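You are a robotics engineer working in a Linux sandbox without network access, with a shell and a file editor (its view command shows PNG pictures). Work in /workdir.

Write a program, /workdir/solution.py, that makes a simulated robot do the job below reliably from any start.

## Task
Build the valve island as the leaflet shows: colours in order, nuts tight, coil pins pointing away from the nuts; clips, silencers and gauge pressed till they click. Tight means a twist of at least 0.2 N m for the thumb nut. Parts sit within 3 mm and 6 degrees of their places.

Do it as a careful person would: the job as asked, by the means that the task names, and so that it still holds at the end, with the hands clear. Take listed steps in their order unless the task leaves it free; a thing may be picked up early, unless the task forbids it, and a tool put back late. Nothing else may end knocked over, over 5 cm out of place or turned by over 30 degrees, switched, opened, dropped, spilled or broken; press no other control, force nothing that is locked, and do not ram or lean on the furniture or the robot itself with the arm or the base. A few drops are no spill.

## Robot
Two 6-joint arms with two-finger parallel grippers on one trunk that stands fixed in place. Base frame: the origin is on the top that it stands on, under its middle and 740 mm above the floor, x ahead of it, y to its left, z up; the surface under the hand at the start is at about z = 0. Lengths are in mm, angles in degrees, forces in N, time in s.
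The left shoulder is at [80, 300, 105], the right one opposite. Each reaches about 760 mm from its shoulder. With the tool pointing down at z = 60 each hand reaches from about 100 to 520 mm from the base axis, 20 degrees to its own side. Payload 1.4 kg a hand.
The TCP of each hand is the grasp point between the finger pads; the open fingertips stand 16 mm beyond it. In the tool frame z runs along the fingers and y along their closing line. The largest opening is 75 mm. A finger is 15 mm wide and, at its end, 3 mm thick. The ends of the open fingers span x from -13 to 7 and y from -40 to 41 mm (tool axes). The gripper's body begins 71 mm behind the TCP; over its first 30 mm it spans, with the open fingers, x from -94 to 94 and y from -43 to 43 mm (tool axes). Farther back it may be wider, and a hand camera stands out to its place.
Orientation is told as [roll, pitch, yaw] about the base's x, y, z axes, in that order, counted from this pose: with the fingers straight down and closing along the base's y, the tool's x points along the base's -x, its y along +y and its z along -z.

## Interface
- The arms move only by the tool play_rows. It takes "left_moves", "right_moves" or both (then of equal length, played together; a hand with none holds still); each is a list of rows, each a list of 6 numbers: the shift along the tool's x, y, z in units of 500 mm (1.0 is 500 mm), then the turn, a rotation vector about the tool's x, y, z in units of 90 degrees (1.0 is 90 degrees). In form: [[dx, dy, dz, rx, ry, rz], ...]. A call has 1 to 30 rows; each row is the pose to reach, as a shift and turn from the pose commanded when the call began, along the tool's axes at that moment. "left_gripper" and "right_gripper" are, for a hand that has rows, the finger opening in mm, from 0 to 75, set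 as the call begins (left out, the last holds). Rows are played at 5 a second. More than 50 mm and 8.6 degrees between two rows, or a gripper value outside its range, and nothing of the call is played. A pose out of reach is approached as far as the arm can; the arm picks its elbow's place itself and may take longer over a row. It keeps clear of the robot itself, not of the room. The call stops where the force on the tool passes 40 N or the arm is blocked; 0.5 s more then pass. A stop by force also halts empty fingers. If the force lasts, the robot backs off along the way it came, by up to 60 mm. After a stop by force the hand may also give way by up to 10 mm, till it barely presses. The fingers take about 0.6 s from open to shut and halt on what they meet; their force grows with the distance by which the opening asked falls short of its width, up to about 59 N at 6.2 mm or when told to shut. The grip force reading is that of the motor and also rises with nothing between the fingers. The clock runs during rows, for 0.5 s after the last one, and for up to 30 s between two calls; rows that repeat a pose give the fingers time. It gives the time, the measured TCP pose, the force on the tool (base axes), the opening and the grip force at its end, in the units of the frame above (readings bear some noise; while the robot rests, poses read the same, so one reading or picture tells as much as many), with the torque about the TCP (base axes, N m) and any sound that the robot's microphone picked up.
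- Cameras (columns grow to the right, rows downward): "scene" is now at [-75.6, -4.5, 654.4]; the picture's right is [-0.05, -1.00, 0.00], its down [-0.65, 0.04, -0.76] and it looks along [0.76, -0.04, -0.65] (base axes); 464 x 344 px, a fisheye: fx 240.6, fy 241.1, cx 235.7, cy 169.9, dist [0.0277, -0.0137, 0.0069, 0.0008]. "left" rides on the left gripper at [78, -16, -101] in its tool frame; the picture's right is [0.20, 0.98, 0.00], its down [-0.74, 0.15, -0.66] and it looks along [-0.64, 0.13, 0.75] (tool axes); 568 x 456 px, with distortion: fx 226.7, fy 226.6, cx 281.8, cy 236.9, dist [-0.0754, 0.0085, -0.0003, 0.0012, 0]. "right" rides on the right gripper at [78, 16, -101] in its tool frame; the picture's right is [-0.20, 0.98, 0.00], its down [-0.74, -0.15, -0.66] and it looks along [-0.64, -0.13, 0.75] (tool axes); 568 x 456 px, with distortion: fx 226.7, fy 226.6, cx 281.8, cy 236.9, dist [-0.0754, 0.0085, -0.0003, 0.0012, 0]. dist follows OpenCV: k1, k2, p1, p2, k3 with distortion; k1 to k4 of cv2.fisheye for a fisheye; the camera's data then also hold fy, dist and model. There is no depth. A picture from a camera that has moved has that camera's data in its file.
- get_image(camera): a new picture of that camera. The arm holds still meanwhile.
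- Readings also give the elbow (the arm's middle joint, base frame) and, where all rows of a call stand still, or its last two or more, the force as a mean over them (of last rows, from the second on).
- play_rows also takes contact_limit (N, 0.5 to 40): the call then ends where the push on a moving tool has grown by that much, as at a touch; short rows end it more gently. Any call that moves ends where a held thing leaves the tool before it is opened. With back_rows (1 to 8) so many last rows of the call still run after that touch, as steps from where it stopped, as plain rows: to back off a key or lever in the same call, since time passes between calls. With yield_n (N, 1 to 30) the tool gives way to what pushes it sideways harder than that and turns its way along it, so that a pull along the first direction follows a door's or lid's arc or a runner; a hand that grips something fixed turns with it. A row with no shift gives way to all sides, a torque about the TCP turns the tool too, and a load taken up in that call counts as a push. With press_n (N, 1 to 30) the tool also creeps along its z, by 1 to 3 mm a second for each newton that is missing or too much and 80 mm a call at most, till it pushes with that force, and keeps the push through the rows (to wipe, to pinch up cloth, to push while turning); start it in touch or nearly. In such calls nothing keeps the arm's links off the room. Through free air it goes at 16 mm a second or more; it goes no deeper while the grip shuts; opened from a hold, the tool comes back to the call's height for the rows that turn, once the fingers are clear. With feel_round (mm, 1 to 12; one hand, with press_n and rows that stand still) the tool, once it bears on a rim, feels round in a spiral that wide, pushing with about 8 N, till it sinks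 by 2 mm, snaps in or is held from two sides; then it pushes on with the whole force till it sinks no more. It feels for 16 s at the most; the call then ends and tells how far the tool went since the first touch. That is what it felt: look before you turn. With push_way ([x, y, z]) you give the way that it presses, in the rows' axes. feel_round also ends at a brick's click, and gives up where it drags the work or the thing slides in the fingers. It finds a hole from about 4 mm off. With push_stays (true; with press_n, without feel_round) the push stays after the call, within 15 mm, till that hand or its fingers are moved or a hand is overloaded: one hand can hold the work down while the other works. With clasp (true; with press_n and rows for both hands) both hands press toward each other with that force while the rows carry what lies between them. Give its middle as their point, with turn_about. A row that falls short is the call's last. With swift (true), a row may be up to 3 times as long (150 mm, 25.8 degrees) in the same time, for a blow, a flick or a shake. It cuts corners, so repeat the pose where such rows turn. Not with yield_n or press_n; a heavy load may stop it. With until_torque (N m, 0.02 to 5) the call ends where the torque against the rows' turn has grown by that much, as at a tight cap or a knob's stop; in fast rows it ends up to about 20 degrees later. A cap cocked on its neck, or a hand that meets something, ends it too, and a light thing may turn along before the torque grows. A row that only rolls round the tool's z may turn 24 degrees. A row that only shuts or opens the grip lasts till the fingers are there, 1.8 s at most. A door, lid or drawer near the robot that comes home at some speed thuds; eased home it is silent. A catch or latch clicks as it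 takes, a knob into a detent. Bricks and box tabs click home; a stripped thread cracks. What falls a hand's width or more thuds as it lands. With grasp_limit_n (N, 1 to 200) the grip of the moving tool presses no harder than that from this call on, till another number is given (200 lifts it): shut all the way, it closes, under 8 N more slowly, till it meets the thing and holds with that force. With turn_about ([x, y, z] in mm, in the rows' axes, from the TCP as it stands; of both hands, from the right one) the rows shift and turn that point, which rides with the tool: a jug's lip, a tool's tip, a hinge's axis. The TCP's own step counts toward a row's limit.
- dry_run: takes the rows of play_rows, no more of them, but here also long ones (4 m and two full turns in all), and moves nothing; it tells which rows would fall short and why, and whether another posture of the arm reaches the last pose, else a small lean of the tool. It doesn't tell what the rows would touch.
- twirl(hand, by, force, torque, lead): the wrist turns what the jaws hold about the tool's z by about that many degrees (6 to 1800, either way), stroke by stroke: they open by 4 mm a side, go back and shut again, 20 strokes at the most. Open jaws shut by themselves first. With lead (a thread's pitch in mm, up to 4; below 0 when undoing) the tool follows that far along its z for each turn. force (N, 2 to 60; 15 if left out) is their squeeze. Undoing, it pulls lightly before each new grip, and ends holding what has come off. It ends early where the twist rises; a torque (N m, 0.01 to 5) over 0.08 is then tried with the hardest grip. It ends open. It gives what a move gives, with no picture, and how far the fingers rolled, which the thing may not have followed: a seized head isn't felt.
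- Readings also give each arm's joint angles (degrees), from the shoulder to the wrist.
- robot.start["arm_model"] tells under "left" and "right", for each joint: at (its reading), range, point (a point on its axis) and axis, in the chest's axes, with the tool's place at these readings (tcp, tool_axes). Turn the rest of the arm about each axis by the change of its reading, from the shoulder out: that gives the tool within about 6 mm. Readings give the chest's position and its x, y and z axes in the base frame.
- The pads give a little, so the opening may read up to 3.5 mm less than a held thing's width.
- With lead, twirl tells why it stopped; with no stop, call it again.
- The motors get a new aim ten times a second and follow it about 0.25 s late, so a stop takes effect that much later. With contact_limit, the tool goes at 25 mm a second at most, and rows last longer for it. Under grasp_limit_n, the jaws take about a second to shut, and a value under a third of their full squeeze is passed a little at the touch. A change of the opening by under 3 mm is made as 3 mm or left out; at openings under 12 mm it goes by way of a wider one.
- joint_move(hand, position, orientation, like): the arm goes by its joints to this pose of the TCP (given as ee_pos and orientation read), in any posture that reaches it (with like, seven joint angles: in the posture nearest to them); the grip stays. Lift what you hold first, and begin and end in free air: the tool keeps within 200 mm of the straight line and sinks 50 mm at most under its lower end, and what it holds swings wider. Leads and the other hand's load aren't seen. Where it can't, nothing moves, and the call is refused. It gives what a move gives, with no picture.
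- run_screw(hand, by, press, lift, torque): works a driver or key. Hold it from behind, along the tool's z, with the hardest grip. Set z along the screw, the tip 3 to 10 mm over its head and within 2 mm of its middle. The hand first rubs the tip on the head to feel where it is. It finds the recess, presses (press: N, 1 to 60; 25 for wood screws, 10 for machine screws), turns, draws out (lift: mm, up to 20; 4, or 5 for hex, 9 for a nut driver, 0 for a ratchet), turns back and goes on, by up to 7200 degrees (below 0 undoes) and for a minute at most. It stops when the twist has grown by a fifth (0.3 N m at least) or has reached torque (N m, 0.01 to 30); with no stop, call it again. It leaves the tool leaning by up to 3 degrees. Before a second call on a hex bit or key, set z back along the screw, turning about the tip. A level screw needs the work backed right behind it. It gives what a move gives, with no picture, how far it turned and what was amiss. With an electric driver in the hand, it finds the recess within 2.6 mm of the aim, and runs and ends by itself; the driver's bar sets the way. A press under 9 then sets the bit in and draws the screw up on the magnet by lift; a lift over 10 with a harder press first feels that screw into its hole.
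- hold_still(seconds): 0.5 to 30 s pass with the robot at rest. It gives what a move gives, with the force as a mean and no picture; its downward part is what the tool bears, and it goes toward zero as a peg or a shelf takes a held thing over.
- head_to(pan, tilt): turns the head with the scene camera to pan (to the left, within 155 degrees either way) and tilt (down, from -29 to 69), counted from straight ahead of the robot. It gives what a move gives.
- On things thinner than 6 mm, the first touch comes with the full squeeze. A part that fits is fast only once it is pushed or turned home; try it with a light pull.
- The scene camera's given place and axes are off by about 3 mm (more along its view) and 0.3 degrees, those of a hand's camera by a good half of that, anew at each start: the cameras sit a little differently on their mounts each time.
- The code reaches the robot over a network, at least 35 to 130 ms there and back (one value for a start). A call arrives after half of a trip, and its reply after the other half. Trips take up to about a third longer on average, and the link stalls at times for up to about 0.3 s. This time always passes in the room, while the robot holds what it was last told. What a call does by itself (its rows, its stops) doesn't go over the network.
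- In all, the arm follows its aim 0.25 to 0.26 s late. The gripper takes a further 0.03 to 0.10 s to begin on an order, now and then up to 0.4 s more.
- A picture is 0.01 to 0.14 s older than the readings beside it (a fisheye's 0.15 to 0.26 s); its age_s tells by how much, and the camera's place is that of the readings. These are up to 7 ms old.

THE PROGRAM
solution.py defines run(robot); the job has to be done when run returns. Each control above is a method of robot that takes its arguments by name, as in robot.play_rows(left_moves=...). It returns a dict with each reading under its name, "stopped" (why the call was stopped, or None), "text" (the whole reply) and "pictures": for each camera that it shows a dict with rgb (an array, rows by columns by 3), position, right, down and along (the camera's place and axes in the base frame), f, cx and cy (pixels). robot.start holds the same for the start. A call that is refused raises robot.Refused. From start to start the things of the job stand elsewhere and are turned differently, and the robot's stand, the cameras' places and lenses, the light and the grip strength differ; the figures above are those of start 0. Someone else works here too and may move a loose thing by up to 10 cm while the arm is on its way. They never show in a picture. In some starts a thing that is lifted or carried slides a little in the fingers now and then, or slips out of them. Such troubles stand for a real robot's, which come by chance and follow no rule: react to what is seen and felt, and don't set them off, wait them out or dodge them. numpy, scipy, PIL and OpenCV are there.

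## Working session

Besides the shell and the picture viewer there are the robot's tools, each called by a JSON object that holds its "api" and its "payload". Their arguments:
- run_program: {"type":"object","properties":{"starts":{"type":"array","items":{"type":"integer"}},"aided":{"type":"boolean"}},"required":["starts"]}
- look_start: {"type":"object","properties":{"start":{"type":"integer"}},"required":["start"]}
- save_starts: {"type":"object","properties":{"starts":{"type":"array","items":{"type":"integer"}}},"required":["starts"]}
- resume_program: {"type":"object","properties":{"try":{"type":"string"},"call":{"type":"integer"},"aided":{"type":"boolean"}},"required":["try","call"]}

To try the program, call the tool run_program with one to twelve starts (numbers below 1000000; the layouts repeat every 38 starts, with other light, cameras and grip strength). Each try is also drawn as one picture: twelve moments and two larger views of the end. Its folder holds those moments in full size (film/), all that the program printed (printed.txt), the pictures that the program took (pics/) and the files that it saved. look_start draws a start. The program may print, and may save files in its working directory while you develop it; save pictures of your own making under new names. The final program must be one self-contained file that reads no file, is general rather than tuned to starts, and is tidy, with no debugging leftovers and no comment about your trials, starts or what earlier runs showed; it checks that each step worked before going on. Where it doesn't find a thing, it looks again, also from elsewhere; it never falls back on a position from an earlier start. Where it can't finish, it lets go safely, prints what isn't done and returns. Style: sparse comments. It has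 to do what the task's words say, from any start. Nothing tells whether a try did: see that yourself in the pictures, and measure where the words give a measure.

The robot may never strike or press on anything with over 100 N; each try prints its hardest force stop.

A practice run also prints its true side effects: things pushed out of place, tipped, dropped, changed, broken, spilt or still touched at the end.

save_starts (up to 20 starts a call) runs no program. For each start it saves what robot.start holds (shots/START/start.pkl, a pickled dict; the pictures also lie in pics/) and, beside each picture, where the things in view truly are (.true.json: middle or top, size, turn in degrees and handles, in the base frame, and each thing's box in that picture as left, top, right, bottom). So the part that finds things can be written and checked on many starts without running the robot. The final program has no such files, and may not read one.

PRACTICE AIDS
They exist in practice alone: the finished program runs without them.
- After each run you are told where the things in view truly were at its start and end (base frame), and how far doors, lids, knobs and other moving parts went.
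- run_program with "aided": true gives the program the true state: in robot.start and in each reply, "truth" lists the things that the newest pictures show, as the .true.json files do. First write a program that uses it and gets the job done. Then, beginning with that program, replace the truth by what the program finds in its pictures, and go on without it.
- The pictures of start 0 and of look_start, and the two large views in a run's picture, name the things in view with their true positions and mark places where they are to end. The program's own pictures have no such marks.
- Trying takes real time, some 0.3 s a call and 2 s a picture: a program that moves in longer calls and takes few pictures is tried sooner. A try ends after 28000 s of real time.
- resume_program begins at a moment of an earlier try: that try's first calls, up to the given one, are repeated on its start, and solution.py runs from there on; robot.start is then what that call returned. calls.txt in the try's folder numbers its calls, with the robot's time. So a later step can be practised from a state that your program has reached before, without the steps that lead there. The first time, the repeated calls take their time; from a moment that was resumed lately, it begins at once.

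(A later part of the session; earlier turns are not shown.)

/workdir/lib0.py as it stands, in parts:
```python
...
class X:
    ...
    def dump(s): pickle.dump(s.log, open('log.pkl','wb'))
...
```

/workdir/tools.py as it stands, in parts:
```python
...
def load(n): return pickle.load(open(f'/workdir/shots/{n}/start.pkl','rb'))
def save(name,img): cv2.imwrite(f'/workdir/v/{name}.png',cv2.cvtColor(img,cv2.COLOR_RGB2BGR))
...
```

View /workdir/v/a.png

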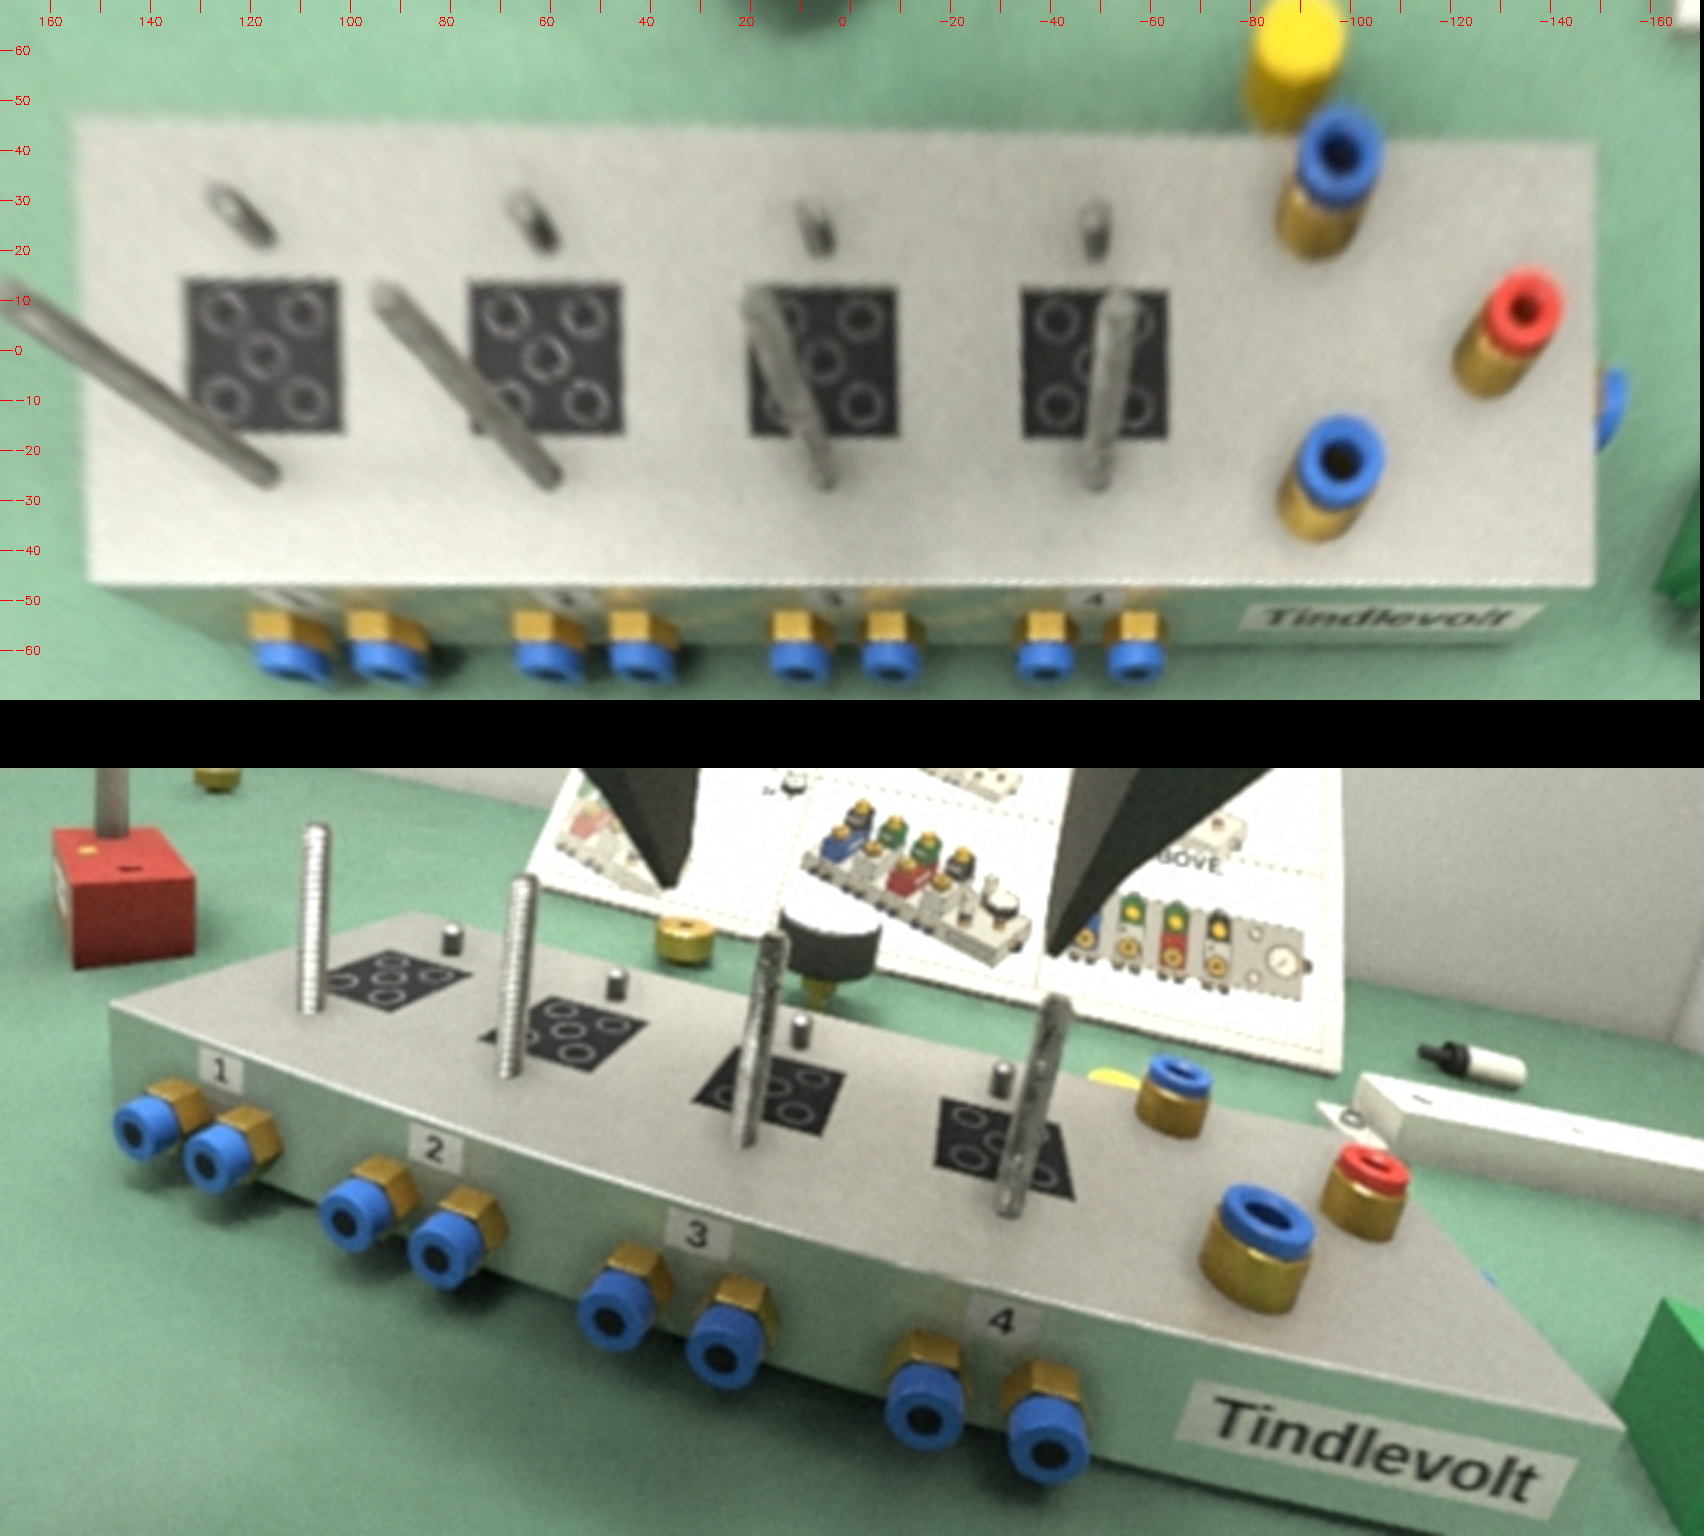

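```bash
mkdir -p /workdir/src; cd /workdir; cat > src/a_geom.py <<'E'
"""Builds the valve island: valves, thumb nuts, coils, clips, silencers, gauge."""
import itertools

import cv2
import numpy as np
from scipy.optimize import linear_sum_assignment
from scipy.spatial.transform import Rotation

# ---------------------------------------------------------------- frames (mm, degrees)

EX, EY, EZ = np.eye(3)
norm = np.linalg.norm


def turn(vector):
    out = np.eye(4)
    out[:3, :3] = cv2.Rodrigues(np.radians(np.asarray(vector, float)))[0]
    return out


def turn_of(T):
    return Rotation.from_matrix(T[:3, :3]).as_rotvec(degrees=True)


def rx(a):
    return turn([a, 0, 0])


def ry(a):
    return turn([0, a, 0])


def rz(a):
    return turn([0, 0, a])


def shift(x, y=None, z=0.0):
    out = np.eye(4)
    out[:3, 3] = x if y is None else (x, y, z)
    return out


def inv(T):
    out = np.eye(4)
    out[:3, :3] = T[:3, :3].T
    out[:3, 3] = -T[:3, :3].T @ T[:3, 3]
    return out


def apply(T, points):
    return np.asarray(points, float) @ T[:3, :3].T + T[:3, 3]


def nudge(T, step):
    """T moved by a shift and a turn along its own axes."""
    return T @ shift(step[:3]) @ turn(step[3:])


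def gap(A, B):
    """The step that takes A to B, along A's axes."""
    D = inv(A) @ B
    return np.r_[D[:3, 3], turn_of(D)]


def unit(v):
    return v / (norm(v, axis=-1, keepdims=True) + 1e-12)


def wrap(a):
    return (a + 180.0) % 360.0 - 180.0


def bearing(v):
    return np.degrees(np.arctan2(v[1], v[0]))


def angle(u, v):
    return np.degrees(np.arccos(np.clip(unit(u) @ unit(v), -1, 1)))


def swing(u, v):
    """The smallest turn that takes direction u to v."""
    return turn(unit(np.cross(u, v)) * angle(u, v))


E
cat > src/b_shape.py <<'E'
# ---------------------------------------------------------------- solids

MAT, STEEL, DARK, RED, BLUE, GREEN, YELLOW, BRASS, WHITE, MIRROR = range(10)
PAINT = np.array([(110, 160, 125), (195, 195, 190), (45, 45, 45), (195, 50, 45), (45, 100, 190), (30, 120, 62),
                  (225, 175, 25), (165, 130, 45), (225, 222, 212), (125, 140, 125)], float)
FACES = [(0, 2, 6, 4), (1, 5, 7, 3), (0, 4, 5, 1), (2, 3, 7, 6), (0, 1, 3, 2), (4, 6, 7, 5)]


def block(corners, paint, side=None, lines=True):
    return dict(corners=np.array(corners, float), paint=paint, side=paint if side is None else side, lines=lines)


def box(x, y, z, paint, side=None, lines=True):
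    return block(list(itertools.product(x, y, z)), paint, side, lines)


def rod(foot, length, radius, paint, axis=EZ, lines=True):
    return dict(foot=np.array(foot, float), length=length, radius=radius, axis=np.array(axis, float), paint=paint,
                lines=lines)


class Shape:
    """Blocks and rods; very thin ones stand for labels and holes."""

    def __init__(self, solids, spacing=2.5):
        self.spacing = spacing
        self.blocks = [s for s in solids if 'corners' in s]
        self.rods = [s for s in solids if 'foot' in s]
        rims = [self._block_edges(s) for s in self.blocks] + [self._rod_edges(s) for s in self.rods]
        self.rims = np.concatenate([r for r, s in zip(rims, self.blocks + self.rods) if s['lines']] or rims)
        spots = np.concatenate(rims)[:, 0]
        self.low, self.high = spots.min(0), spots.max(0)
        self.middle = (self.low + self.high) / 2
        self.radius = norm(spots - self.middle, axis=1).max()

    def _steps(self, length, least=1):
        n = max(least, int(length / self.spacing + 0.437))
        return (np.arange(n) + 0.5) / n

    def _block_edges(self, s):
        c = s['corners']
        normals = unit(np.array([np.cross(c[f[2]] - c[f[0]], c[f[3]] - c[f[1]]) for f in FACES]))
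        centres = c[np.array(FACES)].mean(1)
        normals *= np.sign(((centres - c.mean(0)) * normals).sum(1))[:, None]
        s['normals'], s['offsets'] = normals, (centres * normals).sum(1)
        depth = s['offsets'] - normals @ c.mean(0)
        flat = [k for k in range(6) if depth[k] < 0.2]
        outer = max(flat, key=lambda k: s['offsets'][k] if k > 1 else k) if flat else None
        out = []
        for i, j in itertools.combinations(range(6), 2):
            ends = sorted(set(FACES[i]) & set(FACES[j]))
            if len(ends) == 2 and (outer is None or outer in (i, j)):
                a, b = c[ends]
                pair = normals[[i, j]] if outer is None else normals[[outer, outer]]
                out += [(a + t * (b - a), unit(b - a), *pair) for t in self._steps(norm(b - a))]
        return np.array(out)

    def _rod_edges(self, s):
        w = s['axis']
        u = unit(np.cross(w, [0.3, 0.5, 0.7]))
        a = 2 * np.pi * self._steps(2 * np.pi * s['radius'], 12)[:, None]
        out, along = np.cos(a) * u + np.sin(a) * np.cross(w, u), np.cos(a) * np.cross(w, u) - np.sin(a) * u
        up, ring = np.tile(w, (len(a), 1)), s['foot'] + s['radius'] * out
        if s['length'] < 0.4:
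            return np.stack([ring + s['length'] * w, along, up, up], 1)
        return np.concatenate([np.stack([ring + s['length'] * w, along, up, out], 1),
                               np.stack([ring, along, -up, out], 1)])

    def outline(self, eye):
        """Points and tangents of all edges and rod contours, and which of them face the eye."""
        r = self.rims
        facing = (np.einsum('nkj,nj->nk', r[:, 2:], unit(eye - r[:, 0])) > 0.05).any(1)
        points, tangents, shown = [r[:, 0]], [r[:, 1]], [facing]
        for s in self.rods:
            if s['lines'] and s['length'] >= 2:
                w, d = s['axis'], eye - s['foot']
                d = d - (d @ w) * w
                k = min(s['radius'] / (norm(d) + 1e-9), 1.0)
                line = s['foot'] + s['length'] * self._steps(s['length'])[:, None] * w
                for side in (-1, 1):
                    points.append(line + s['radius'] * (k * unit(d) + side * np.sqrt(1 - k * k) * np.cross(w, unit(d))))
                    tangents.append(np.tile(w, (len(line), 1)))
                    shown.append(np.full(len(line), k < 0.5))
        return np.concatenate(points), np.concatenate(tangents), np.concatenate(shown)

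    def cast(self, eye, rays):
        """Distance along each unit ray to the first solid, and the paint there."""
        depth, paint = np.full(len(rays), np.inf), np.zeros(len(rays), int)
        to = self.middle - eye
        close = np.flatnonzero(to @ to - np.maximum(rays @ to, 0) ** 2 < (self.radius + 1) ** 2)
        if not len(close):
            return depth, paint
        rays, best, colour = rays[close], depth[close], paint[close]
        for s in self.blocks:
            slope = rays @ s['normals'].T + 1e-12
            t = (s['offsets'] - s['normals'] @ eye) / slope
            entry = np.where(slope < 0, t, -np.inf)
            near = entry.max(1)
            hit = (near < np.where(slope > 0, t, np.inf).min(1)) & (near > 0) & (near < best)
            best[hit], colour[hit] = near[hit], np.where(entry[hit].argmax(1) == 1, s['paint'], s['side'])
        for s in self.rods:
            o = eye - s['foot']
            oz, dz = o @ s['axis'], rays @ s['axis'] + 1e-12
            a, b = 1 - dz * dz + 1e-12, rays @ o - oz * dz
            square = b * b - a * (o @ o - oz * oz - s['radius'] ** 2)
            root = np.sqrt(np.maximum(square, 0))
            t0, t1 = -oz / dz, (s['length'] - oz) / dz
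            near = np.maximum((-b - root) / a, np.minimum(t0, t1))
            hit = (square > 0) & (near < np.minimum((-b + root) / a, np.maximum(t0, t1))) & (near > 0) & (near < best)
            best[hit], colour[hit] = near[hit], s['paint']
        depth[close], paint[close] = best, colour
        return depth, paint


def cast(bodies, eye, rays):
    """First hit among (shape, pose) pairs: distance, paint and index of the body."""
    depth, paint, index = np.full(len(rays), np.inf), np.zeros(len(rays), int), np.full(len(rays), -1)
    for k, (shape, pose) in enumerate(bodies):
        d, p = shape.cast(apply(inv(pose), eye), rays @ pose[:3, :3])
        hit = d < depth
        depth[hit], paint[hit], index[hit] = d[hit], p[hit], k
    return depth, paint, index


E
cat > src/d_view.py <<'E'
# ---------------------------------------------------------------- pictures


class View:
    """A picture, its lens and the camera's pose."""

    def __init__(self, picture):
        self.rgb = np.asarray(picture['rgb'], np.float32)
        self.size = np.array(self.rgb.shape[1::-1])
        self.focus = np.array([picture['f'], picture.get('fy', picture['f'])], float)
        self.centre = np.array([picture['cx'], picture['cy']], float)
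        self.dist = np.r_[np.asarray(picture.get('dist', []), float), np.zeros(5)]
        self.fisheye = picture.get('model') == 'fisheye'
        u, _, vt = np.linalg.svd(np.array([picture['right'], picture['down'], picture['along']], float).T)
        self.pose = shift(picture['position'])
        self.pose[:3, :3] = u @ vt
        self.blind = np.zeros(self.rgb.shape[:2], np.uint8)

    def lens(self, local):
        d = self.dist
        if self.fisheye:
            r = norm(local[..., :2], axis=-1) + 1e-9
            t = np.arctan2(r, local[..., 2])
            flat = local[..., :2] * (t * np.polyval([d[3], d[2], d[1], d[0], 1], t * t) / r)[..., None]
        else:
            x, y = np.moveaxis(local[..., :2] / np.maximum(local[..., 2:], 1.0), -1, 0)
            r2 = x * x + y * y
            k = np.polyval([d[4], d[1], d[0], 1], r2)
            flat = np.stack([x * k + 2 * d[2] * x * y + d[3] * (r2 + 2 * x * x),
                             y * k + d[2] * (r2 + 2 * y * y) + 2 * d[3] * x * y], -1)
        return np.clip(flat * self.focus + self.centre, -9e3, 9e3)

    def pixels(self, points):
        return self.lens(apply(inv(self.pose), points))

    def rays(self, pixels):
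        K = np.array([[self.focus[0], 0, self.centre[0]], [0, self.focus[1], self.centre[1]], [0, 0, 1]])
        pixels = np.asarray(pixels, float).reshape(-1, 1, 2)
        if self.fisheye:
            flat = cv2.fisheye.undistortPoints(pixels, K, self.dist[:4])
        else:
            flat = cv2.undistortPointsIter(pixels, K, self.dist[:5], None, None, (3, 20, 1e-4))
        return unit(np.c_[flat[:, 0], np.ones(len(flat))]) @ self.pose[:3, :3].T

    def at_height(self, pixels, z):
        rays, eye = self.rays(pixels), self.pose[:3, 3]
        return eye + rays * ((z - eye[2]) / np.minimum(rays[:, 2], -0.05))[:, None]

    def inside(self, pixels, border=3):
        ok = ((pixels >= border) & (pixels <= self.size - 1 - border)).all(-1)
        return ok & (nearest(self.blind, pixels) == 0)


def nearest(image, pixels):
    p = np.rint(pixels).astype(int)
    return image[np.clip(p[..., 1], 0, image.shape[0] - 1), np.clip(p[..., 0], 0, image.shape[1] - 1)]


def sample(image, pixels):
    grid = pixels.reshape(-1, pixels.shape[-2], 2).astype(np.float32)
    out = cv2.remap(image, grid, None, cv2.INTER_LINEAR, borderMode=cv2.BORDER_REPLICATE)
    return out.reshape(pixels.shape[:-1] + image.shape[2:])


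def tone(rgb):
    """Colour as brightness (played down) and two ratios, which shade leaves alone."""
    v = np.log(rgb + 18.0)
    return np.stack([0.55 * v.mean(-1), v[..., 0] - v[..., 1], v[..., 2] - v[..., 1]], -1)


class Edges:
    """The edges of a shape that a view shows, with the change of colour expected across them."""

    def __init__(self, view, shape, pose, others=()):
        eye = view.pose[:3, 3]
        points, tangents, shown = shape.outline(apply(inv(pose), eye))
        world = apply(pose, points)
        pixels = view.pixels(world)
        ids = np.flatnonzero(shown & view.inside(pixels))
        world, pixels, tangents = world[ids], pixels[ids], tangents[ids] @ pose[:3, :3].T
        along = view.pixels(world + 0.1 * tangents) - pixels
        reach = norm(world - eye, axis=1)
        rays = (world - eye) / reach[:, None]
        aside = unit(np.cross(rays, tangents))
        normals = unit(along[:, ::-1] * [-1, 1])
        aside *= np.sign(((view.pixels(world + 0.1 * aside) - pixels) * normals).sum(1))[:, None]
        step = 1.3 / view.focus[0] * aside
        depth, paint, body = cast([(shape, pose), *others], eye, unit(np.concatenate([rays, rays - step, rays + step])))
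        depth, paint, body = depth.reshape(3, -1), paint.reshape(3, -1), body.reshape(3, -1)
        hidden = (depth[0] < reach - 1.0) | ((body[1:] > 0) & (depth[1:] < reach - 4)).any(0)
        keep = ~hidden & (body[1:] == 0).any(0) & (norm(np.cross(rays, tangents), axis=1) > 0.25)
        self.ids, self.points, self.pixels, self.normals = ids[keep], points[ids[keep]], pixels[keep], normals[keep]
        self.paint, self.body = paint[1:, keep], body[1:, keep]
        change = tone(PAINT[self.paint[1]]) - tone(PAINT[self.paint[0]])
        self.sure = (self.paint != MIRROR).all(0) & (norm(change, axis=1) > 0.15)
        self.change = unit(change)
        self.weight = np.where(self.sure, 1.0, 0.4) * np.clip(norm(along[keep], axis=1) * 10 * shape.spacing / 3, 0.1, 1)

    def profile(self, view, pixels, reach):
        """Edge strength, and plain contrast, at half-pixel steps along each normal."""
        steps = np.arange(-reach - 1, reach + 1.1, 0.5)
        line = pixels[:, None] + steps[None, :, None] * self.normals[:, None]
        side = self.normals[:, None, ::-1] * [-1, 1]
        colours = sum(sample(view.rgb, line + k * side) for k in (-0.8, 0, 0.8)) / 3
        tones = tone(colours)
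        change = tones[:, 4:] - tones[:, :-4]
        size = norm(change, axis=2)
        agree = np.einsum('nsk,nk->ns', change, self.change) / (size + 1e-9)
        size *= np.where(self.sure[:, None], np.clip(0.35 + agree, 0.0, 1), 1)
        return steps[2:-2], size, norm(colours[:, 3:-1] - colours[:, 1:-3], axis=2)

    def match(self, view, pixels, reach):
        """Offset of the best picture edge from each point, and how much it is to be trusted."""
        steps, size, contrast = self.profile(view, pixels, reach)
        inner = contrast[:, 1:-1]
        peak = (inner >= contrast[:, :-2]) & (inner > contrast[:, 2:])
        strength = size[:, 1:-1] / (size[:, 1:-1] + 0.12) * (size[:, 1:-1] > 0.035)
        k = (peak * strength * np.exp(-0.5 * (steps[1:-1] / (0.8 * reach)) ** 2)).argmax(1)
        rows = np.arange(len(k))
        a, b, c = contrast[rows, k], contrast[rows, k + 1], contrast[rows, k + 2]
        offset = steps[k + 1] + 0.25 * (a - c) / np.minimum(a - 2 * b + c, -1e-6) * peak[rows, k]
        return offset, peak[rows, k] * strength[rows, k]


class Fit:
    """A shape's pose refined on a view's edges. spread: 6 deviations of the guess, along its own axes."""

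    def __init__(self, view, shape, guess, spread, others=(), reaches=(6, 4, 3, 2, 2), start=None):
        self.pose, self.score, self.count = (guess if start is None else start), 0.0, 0
        spread = np.asarray(spread, float)
        prior = np.diag(1 / spread ** 2) if spread.ndim == 1 else np.linalg.inv(spread)
        self.info = prior
        for reach in reaches:
            edges = Edges(view, shape, self.pose, others)
            self.count = len(edges.ids)
            if self.count < 8:
                self.score = 0.0
                return
            offset, trust = edges.match(view, edges.pixels, reach)
            J = np.stack([((view.pixels(apply(nudge(self.pose, 0.01 * e), edges.points)) - edges.pixels)
                           * edges.normals).sum(1) * 100 for e in np.eye(6)], 1)
            step, drift = np.zeros(6), gap(guess, self.pose)
            for width in np.linspace(reach, max(reach / 3, 0.8), 5):
                w = edges.weight * trust / (1 + ((offset - J @ step) / width) ** 2) ** 2 / (0.35 * reach) ** 2
                self.info = J.T @ (w[:, None] * J) + prior
                step = np.linalg.solve(self.info, J.T @ (w * offset) - prior @ drift)
            self.pose = nudge(self.pose, step)
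            good = np.minimum(trust * 2, 1) * np.exp(-0.5 * ((offset - J @ step) / 0.8) ** 2)
            self.score = float(good @ edges.weight / edges.weight.sum())
            self.edges, self.good = edges, good


E
cat > dev.py <<'E'
import glob, sys
from tools import *
for f in sorted(glob.glob('/workdir/src/[a-y]_*.py')): exec(compile(open(f).read(),f,'exec'))
np.set_printoptions(precision=2,suppress=True,linewidth=200)
def draw(view,items,k=3,margin=15,flip=True,crop=True,rgb=None):
    """items: (shape,pose,others) or Fit"""
    im=up(np.clip(view.rgb if rgb is None else rgb,0,255).astype(np.uint8),k); allp=[]
    for it in items:
        if isinstance(it,Fit):
            if not hasattr(it,'edges'): continue
            px=view.pixels(apply(it.pose,it.edges.points)); g=it.good
        else:
            e=Edges(view,*it); px=e.pixels; g=np.ones(len(px))*.7
        allp.append(px)
        for p,q in zip(px,g): cv2.circle(im,tuple(np.rint(((p+.5)*k-.5)*4).astype(int)),4,(0,255,255) if q>.5 else (255,0,255),-1,cv2.LINE_AA,2)
    if crop and allp and len(np.concatenate(allp)):
        p=np.concatenate(allp); a=np.maximum(p.min(0)-margin,0)*k; b=(p.max(0)+margin)*k
        im=im[int(a[1]):int(b[1]),int(a[0]):int(b[0])]
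    return np.ascontiguousarray(im[::-1,::-1] if flip and not view.fisheye else im)
def bundle(make,par,views,poses,spread,fixed=(),reaches=(6,5,4,3,3,2,2,2),others=None,sig=3.):
    """fit shape parameters and one pose per view"""
    names=[k for k in par if k not in fixed]; par=dict(par); p0=dict(par); poses=list(poses); guess=list(poses); n=len(names)
    for reach in reaches:
        sh=make(par); shs=[make({**par,k:par[k]+1e-3}) for k in names]
        rows=[]
        for i,v in enumerate(views):
            ot=others[i] if others else ()
            poses[i]=Fit(v,sh,guess[i],spread,ot,(reach,),start=poses[i]).pose
            e=Edges(v,sh,poses[i],ot); off,tr=e.match(v,e.pixels,reach); eye=apply(inv(poses[i]),v.pose[:3,3])
            J=np.zeros((len(off),n+6*len(views)))
            for j,s in enumerate(shs):
                pts=s.outline(eye)[0]
                if len(pts)==len(sh.outline(eye)[0]): J[:,j]=((v.pixels(apply(poses[i],pts[e.ids]))-e.pixels)*e.normals).sum(1)*1e3
            for j,d in enumerate(np.eye(6)): J[:,n+6*i+j]=((v.pixels(apply(nudge(poses[i],.01*d),e.points))-e.pixels)*e.normals).sum(1)*100
            rows.append((J,off,tr*e.weight))
        J,off,w0=[np.concatenate(x) for x in zip(*rows)]
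        J[np.abs(J).max(1)>60]=0
        pr=np.r_[np.full(n,1/sig**2),np.tile(1/np.array(spread,float)**2,len(views))]
        dr=np.r_[[par[k]-p0[k] for k in names],np.concatenate([gap(g,p) for g,p in zip(guess,poses)])]
        st=np.zeros(J.shape[1])
        for width in np.linspace(reach,max(reach/3,.7),6):
            w=w0/(1+((off-J@st)/width)**2)**2/.25
            H=J.T@(w[:,None]*J)+np.diag(pr); st=np.linalg.solve(H,J.T@(w*off)-pr*dr)
        for j,k in enumerate(names): par[k]+=st[j]
        poses=[nudge(p,st[n+6*i:n+6*i+6]) for i,p in enumerate(poses)]
    sd=np.sqrt(np.diag(np.linalg.inv(H)))
    print('  '.join(f'{k}={par[k]:.2f}({sd[j]:.2f})' for j,k in enumerate(names)),'| med',np.median(np.abs(off-J@st)[w0>.3]).round(2))
    return par,poses
E
cat > an3.py <<'E'
from dev import *
L=pickle.load(open('runs/005_start2/log.pkl','rb'))
V=[View(o['pictures']['left']) for t,o,c in L if t=='pic man']
def make(p):
    H=p['H']; s=[box((-p['W'],p['W']),(-p['L'],p['L']),(0,H),STEEL,MIRROR)]
    for k in range(4):
        y=p['y0']-k*p['pitch']
        s+=[box((p['g0'],p['g1']),(y-p['gw'],y+p['gw']),(H,H+.1),DARK),rod((p['sx'],y,H),p['top']-H,p['sr'],MIRROR),rod((p['px'],y,H),p['ph'],p['pr'],MIRROR)]
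        for d in (-1,1): s+=[rod((-p['W'],y+d*p['fy'],p['fz']),p['f1'],p['fr1'],BRASS,-EX,lines=False),rod((-p['W']-p['f1'],y+d*p['fy'],p['fz']),p['f2'],p['fr'],BLUE,-EX)]
    for x,y,c,q in ((p['bx0'],p['by'],BLUE,'b'),(p['bx1'],p['by'],BLUE,'b'),(p['rx'],p['ry'],RED,'r')):
        s+=[rod((x,y,H),p['h1'],p[q+'r1'],BRASS),rod((x,y,H+p['h1']),p['h2'],p[q+'r2'],c),rod((x,y,H+p['h1']+p['h2']),.1,p[q+'r3'],DARK)]
    return Shape(s)
par=dict(H=30,W=43,L=148,y0=114,pitch=54.5,g0=-16,g1=13,gw=15,sx=-24,top=77,sr=3,px=23,ph=7,pr=2.5,fy=9,fz=12,f1=8,f2=7,fr1=7,fr=6,bx0=-28,bx1=28,by=-92,rx=0,ry=-126,h1=10,h2=4,br1=8.5,br2=8,br3=4,rr1=7.5,rr2=7,rr3=3)
par={k:float(v) for k,v in par.items()}
sh=make(par)
def coarse(v,sh,T):
    best=None
    for dx in (-12,0,12):
      for dy in (-12,0,12):
        f=Fit(v,sh,T,[20,20,20,5,5,5],reaches=(14,10,6,4,3),start=shift(dx,dy,0)@T)
        if best is None or f.score>best.score: best=f
    return best
c=V[0]; uv=[567,455]-np.array([(160,248),(95,309),(449,391),(421,300)],float)
T0=shift(c.at_height(uv,30).mean(0)*[1,1,0])
F=[coarse(v,sh,T0) for v in V]
print([round(f.score,2) for f in F])
par,poses=bundle(make,par,V,[f.pose for f in F],[30,30,30,10,10,10],fixed=['L','fr1'])
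sh=make(par); F=[Fit(v,sh,p,[20,20,20,5,5,5],reaches=(3,2)) for v,p in zip(V,poses)]
for f in F: print(round(f.score,2),f.pose[:3,3],turn_of(f.pose))
pickle.dump((par,poses),open('man.pkl','wb'))
save('a',grid([draw(V[i],[F[i]],2,crop=False)[300:] for i in (1,3,7,8)],2))
E
time python3 an3.py
```

```text
[0.62, 0.6, 0.62, 0.6, 0.66, 0.44, 0.55, 0.53, 0.57, 0.61, 0.71]
H=28.12(0.07)  W=44.11(0.02)  y0=113.70(0.06)  pitch=53.45(0.02)  g0=-15.45(0.03)  g1=13.79(0.03)  gw=14.59(0.02)  sx=-23.60(0.04)  top=71.93(0.13)  sr=2.82(0.02)  px=22.03(0.06)  ph=7.57(0.11)  pr=2.86(0.04)  fy=9.87(0.03)  fz=10.75(0.09)  f1=6.13(0.04)  f2=4.96(0.04)  fr=5.84(0.02)  bx0=-27.56(0.04)  bx1=27.75(0.05)  by=-91.16(0.05)  rx=0.10(0.05)  ry=-125.77(0.05)  h1=11.43(0.05)  h2=2.70(0.07)  br1=8.21(0.03)  br2=7.78(0.03)  br3=3.84(0.04)  rr1=7.26(0.03)  rr2=6.80(0.04)  rr3=2.89(0.07) | med 0.15
0.87 [339.59 169.99   4.41] [ 1.15  3.55 -0.08]
0.87 [340.55 165.66   7.7 ] [ 0.52  3.89 -0.12]
0.89 [342.63 169.54   9.69] [ 1.33  3.6  -0.02]
0.88 [344.73 170.31  12.56] [ 1.65  3.35 -0.08]
0.89 [345.57 172.57  12.11] [ 1.36  3.05 -0.54]
0.71 [340.71 165.11  10.04] [ 0.06  3.77 -0.2 ]
0.89 [341.72 161.69   9.83] [-0.06  3.7   0.15]
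0.77 [341.72 165.83  10.9 ] [ 0.92  3.86 -0.06]
0.84 [344.11 168.1   -2.52] [ 1.74  3.09 -0.41]
0.85 [345.97 169.32   2.18] [ 2.1   2.96 -0.02]
0.92 [340.37 165.18  13.26] [ 0.55  4.15 -0.1 ]
real	0m35.338s
user	0m35.581s
sys	0m0.840s
```

View /workdir/v/a.png

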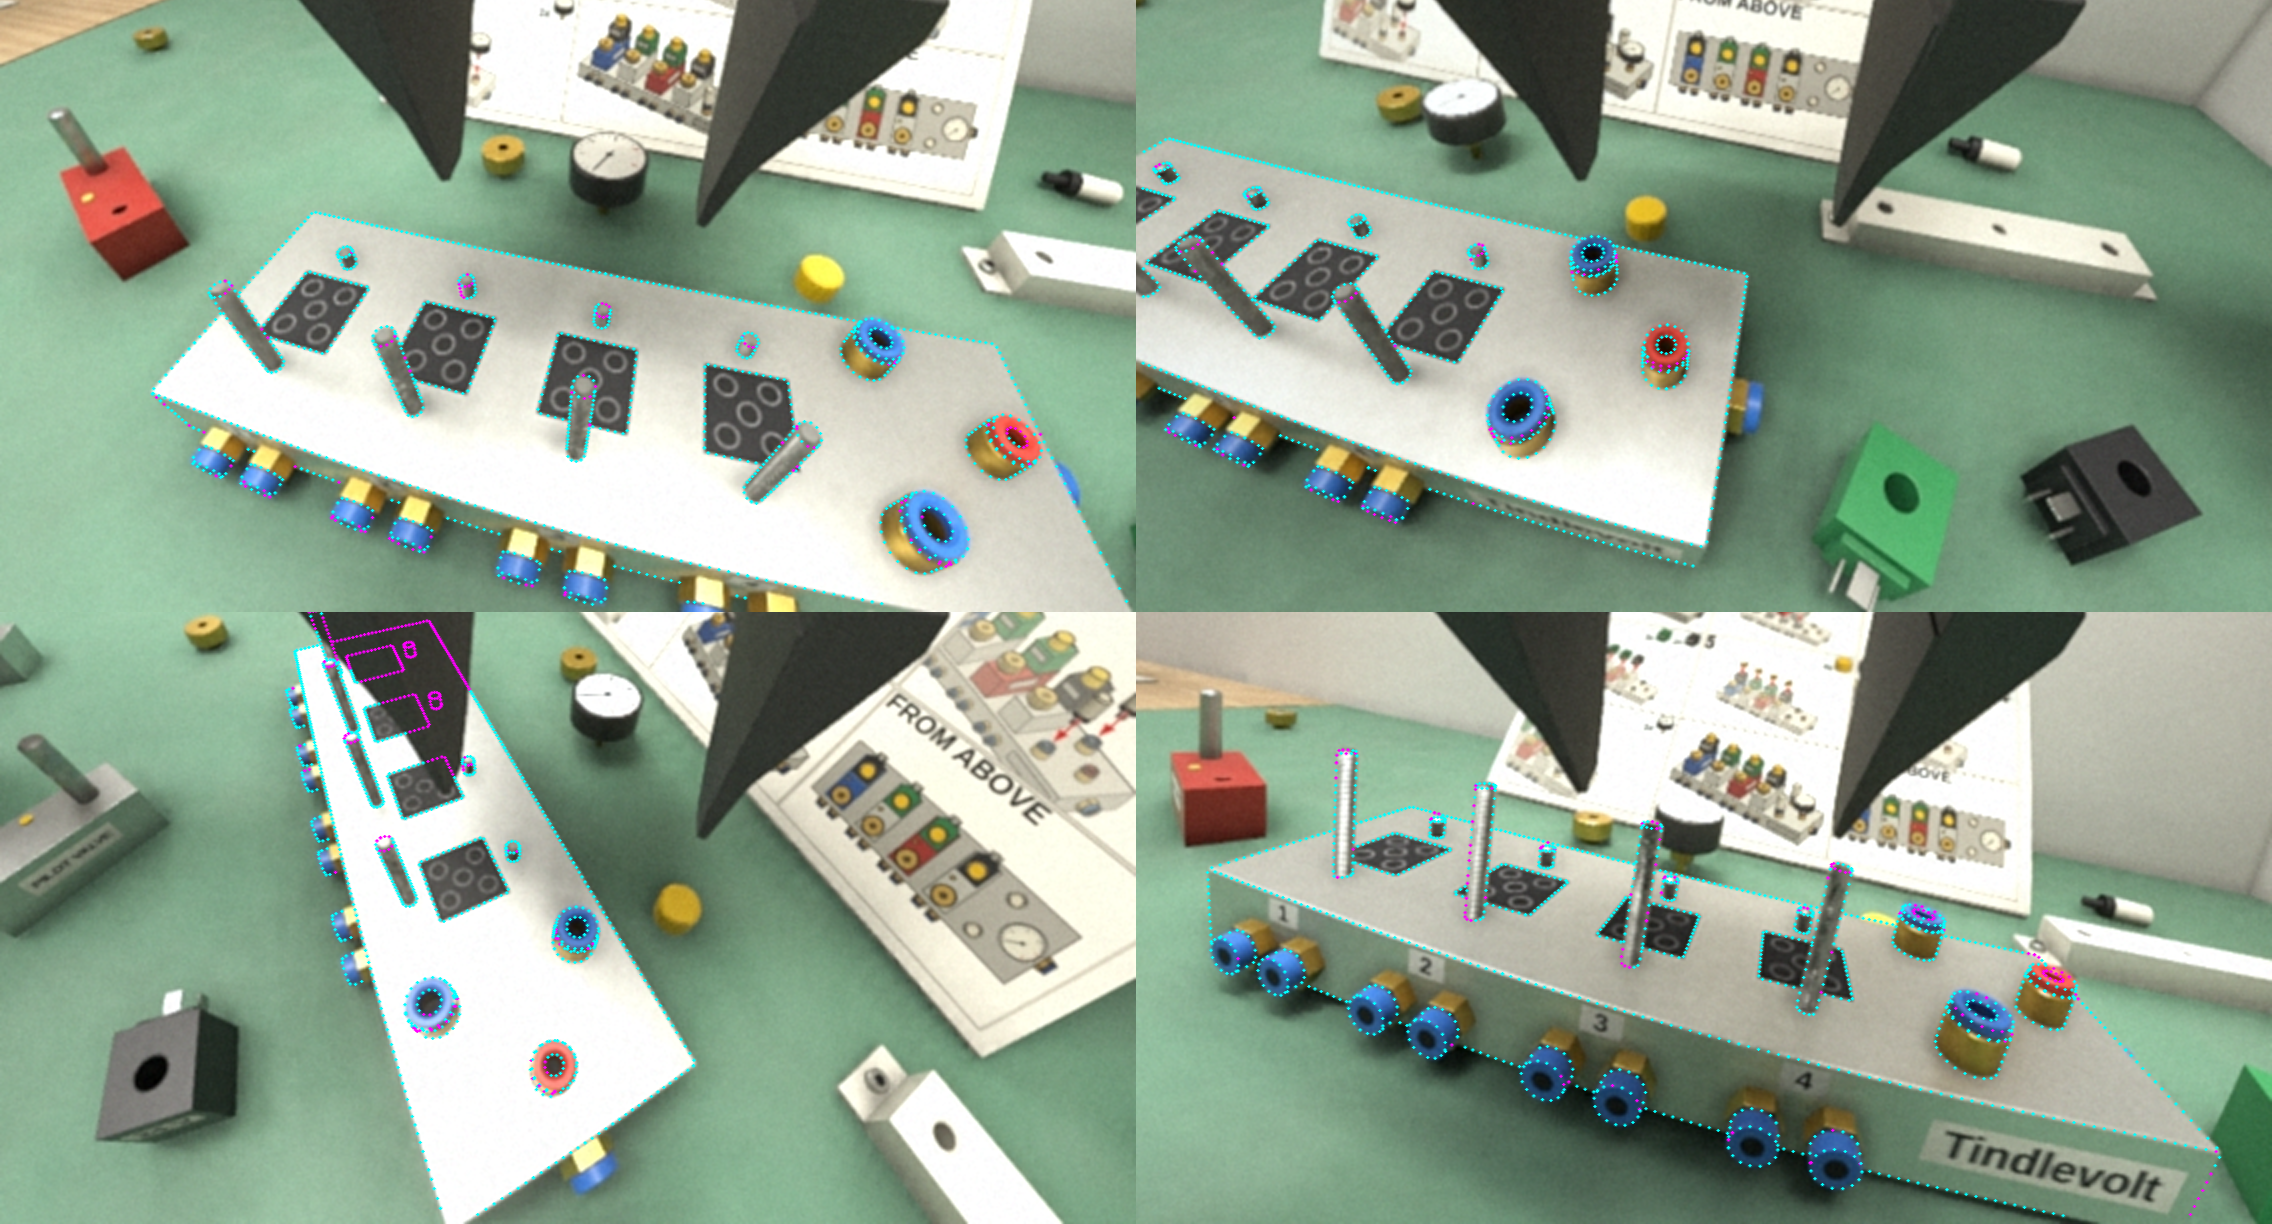

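```bash
cd /workdir; cat > an4.py <<'E'
from dev import *
L=pickle.load(open('runs/006_start2/log.pkl','rb'))
def view(k):
    h='left' if k<46 else 'right'
    return View(L[k][1]['pictures'][h])
def coarse(v,sh,T,rng=(-16,0,16),sp=[20,20,10,4,4,8]):
    best=None
    for dx in rng:
      for dy in rng:
        f=Fit(v,sh,T,sp,reaches=(12,8,5,3,2),start=shift(dx,dy,0)@T)
        if best is None or f.score>best.score: best=f
    return best
def valve(p,c=RED):
    H=p['H']
    return Shape([box((-38,38),(-p['W'],p['W']),(0,H),c,c if c!=STEEL else MIRROR),rod((p['tx'],0,H),p['top']-H,p['tr'],MIRROR),rod((p['hx'],0,H),.1,p['hr'],DARK),rod((p['dx'],p['dy'],H),.3,p['dr'],YELLOW)]+
      [box((p['l0'],p['l1']),sorted((s*p['W'],s*(p['W']+.1))),(p['l2'],p['l3']),WHITE) for s in (-1,1)],1.5)
def coil(p,c=GREEN):
    return Shape([box((p['x0'],p['x1']),(-p['W'],p['W']),(0,30),c),rod((0,0,30),.1,p['hr'],DARK),box((p['x1'],p['x2']),(-p['pw'],p['pw']),(p['pz0'],p['pz1']),c),
      box((p['x2'],p['x3']),(-p['ew'],p['ew']),(p['ez'],p['ez']+.8),STEEL),box((p['x0']-.1,p['x0']),(-p['lw'],p['lw']),(p['lz0'],p['lz1']),WHITE)]+[box((p['x2'],p['x3']),(s*p['py']-.4,s*p['py']+.4),(p['qz0'],p['qz1']),STEEL) for s in (-1,1)],1.5)
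def nut(p): return Shape([rod((0,0,0),p['h0'],p['r0'],BRASS),rod((0,0,p['h0']),18-p['h0'],p['r'],BRASS),rod((0,0,18),.1,p['hr'],DARK)],1.5)
def clip(p): return Shape([rod((0,0,0),p['h'],p['r'],YELLOW)],1.5)
def sil(p): return Shape([rod((0,0,0),p['a'],p['r0'],DARK),rod((0,0,p['a']),p['b']-p['a'],p['r1'],DARK),rod((0,0,p['b']),47-p['b'],p['r2'],WHITE)],1.5)
f=lambda **k:{a:float(b) for a,b in k.items()}
jobs=[('valve',valve,f(H=30,W=16,tx=23,top=69,tr=4.5,hx=-23,hr=3.3,dx=0,dy=9,dr=3,l0=-22,l1=22,l2=12,l3=24),[4,6,8,10,12,44],shift(378,428)@rz(65)),
 ('coil',coil,f(x0=-16,x1=16,W=14,hr=5,x2=19,pw=11,pz0=4,pz1=26,x3=28,ew=3.5,ez=21,lw=11,lz0=11,lz1=21,py=6,qz0=8,qz1=14),[49,51,53,55,57],shift(239,-69)@rz(-112)@shift(-6,0)),
 ('nut',nut,f(h0=6,r0=7,r=13,hr=3),[16,18],shift(310,515)),('nut',nut,f(h0=6,r0=7,r=13,hr=3),[42,44],shift(242,396)),
 ('clip',clip,f(h=14,r=10),[61,63],shift(151,-80)),
 ('sil',sil,f(a=15,r0=4,b=22,r1=9,r2=8.5),[67,69,75],shift(317,-247,9)@rz(-1)@rx(91)@shift(0,0,-23.5))]
ims=[]
for name,mk,par,ks,T in jobs:
    V=[view(k) for k in ks]; sh=mk(par)
    F=[coarse(v,sh,T) for v in V]
    print(name,[round(f.score,2) for f in F])
    ok=[i for i in range(len(V)) if F[i].score>.3]; V=[V[i] for i in ok]; F=[F[i] for i in ok]
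    par,poses=bundle(mk,par,V,[f.pose for f in F],[10,10,10,3,3,5],reaches=(4,3,3,2,2,2),sig=2)
    for v,p in zip(V,poses):
        ft=Fit(v,mk(par),p,[5,5,5,2,2,2],reaches=(2,)); print('   ',round(ft.score,2),gap(T,p))
        im=draw(v,[ft],4,6); ims.append(cv2.resize(im,None,fx=min(1,300/max(im.shape[:2])),fy=min(1,300/max(im.shape[:2])),interpolation=cv2.INTER_AREA))
save('a',grid(ims,6))
E
time python3 an4.py
```

```text
valve [0.79, 0.84, 0.65, 0.83, 0.69, 0.88]
H=29.58(0.16)  W=15.99(0.03)  tx=22.09(0.16)  top=67.95(0.32)  tr=4.89(0.06)  hx=-21.26(0.37)  hr=3.24(0.29)  dx=-1.45(0.14)  dy=8.70(0.13)  dr=2.74(0.09)  l0=-20.09(0.15)  l1=20.81(0.22)  l2=10.87(0.15)  l3=23.99(0.18) | med 0.11
    0.87 [-9.45  2.95 -1.01  2.31  2.96  0.01]
    0.92 [-7.61  3.29  0.37  2.39  2.49  0.25]
    0.89 [-8.91  2.36  1.04  2.47  2.6   0.19]
    0.92 [-9.93  2.13  1.04  2.7   3.03  0.41]
    0.92 [-6.75  0.88 -7.61  2.47  2.36 -0.32]
    0.91 [ -6.15   0.3  -14.48   3.18   2.22  -0.26]
coil [0.78, 0.73, 0.73, 0.67, 0.67]
x0=-16.36(0.25)  x1=15.61(0.25)  W=14.05(0.09)  hr=3.70(0.17)  x2=18.43(0.26)  pw=10.03(0.12)  pz0=3.98(0.23)  pz1=25.57(0.15)  x3=27.80(0.29)  ew=3.09(0.07)  ez=21.51(0.13)  lw=11.12(0.69)  lz0=12.25(0.71)  lz1=23.40(0.66)  py=5.63(0.08)  qz0=8.91(0.23)  qz1=15.24(0.19) | med 0.15
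    0.86 [ 4.81 -2.9   4.84 -2.15 -0.51  1.47]
    0.82 [ 3.11 -2.91  5.23 -1.95 -0.36  1.96]
    0.79 [ 0.7  -2.46  4.12 -2.57  0.45  1.9 ]
    0.71 [ 1.53 -4.31  4.32 -2.53  0.43  1.47]
    0.76 [ 2.78  0.3   3.19 -0.67 -0.2   2.05]
nut [0.92, 0.83]
h0=6.56(0.34)  r0=7.10(0.76)  r=13.44(0.37)  hr=3.10(0.17) | med 0.19
    0.93 [ 2.11 -9.59 -3.61 -2.21  2.88 -0.01]
    0.87 [ 3.49 -6.62 -8.73 -2.29  2.36  0.02]
nut [0.84, 0.22]
h0=4.92(0.92)  r0=7.00(2.00)  r=12.71(0.72)  hr=3.27(0.21) | med 0.11
    0.89 [-3.61 -7.83 -3.03 -2.09  4.79 -0.04]
clip [0.85, 0.9]
h=13.30(0.59)  r=10.29(0.44) | med 0.19
    0.92 [ 1.96 -2.45  2.48  0.59  1.32  0.  ]
    0.94 [ 1.51  0.85  1.98  1.26 -0.13  0.  ]
sil [0.83, 0.82, 0.84]
a=13.22(0.13)  r0=3.98(0.06)  b=20.54(0.14)  r1=9.03(0.09)  r2=8.79(0.06) | med 0.12
    0.92 [-7.91 -1.53 -0.17  2.29  6.81 -0.12]
    0.91 [-2.37 -1.16 -1.43  1.59  7.32 -0.28]
    0.88 [-1.38 -1.91 -0.94 -2.13  3.9  -0.14]
real	0m7.395s
user	0m8.549s
sys	0m0.260s
```

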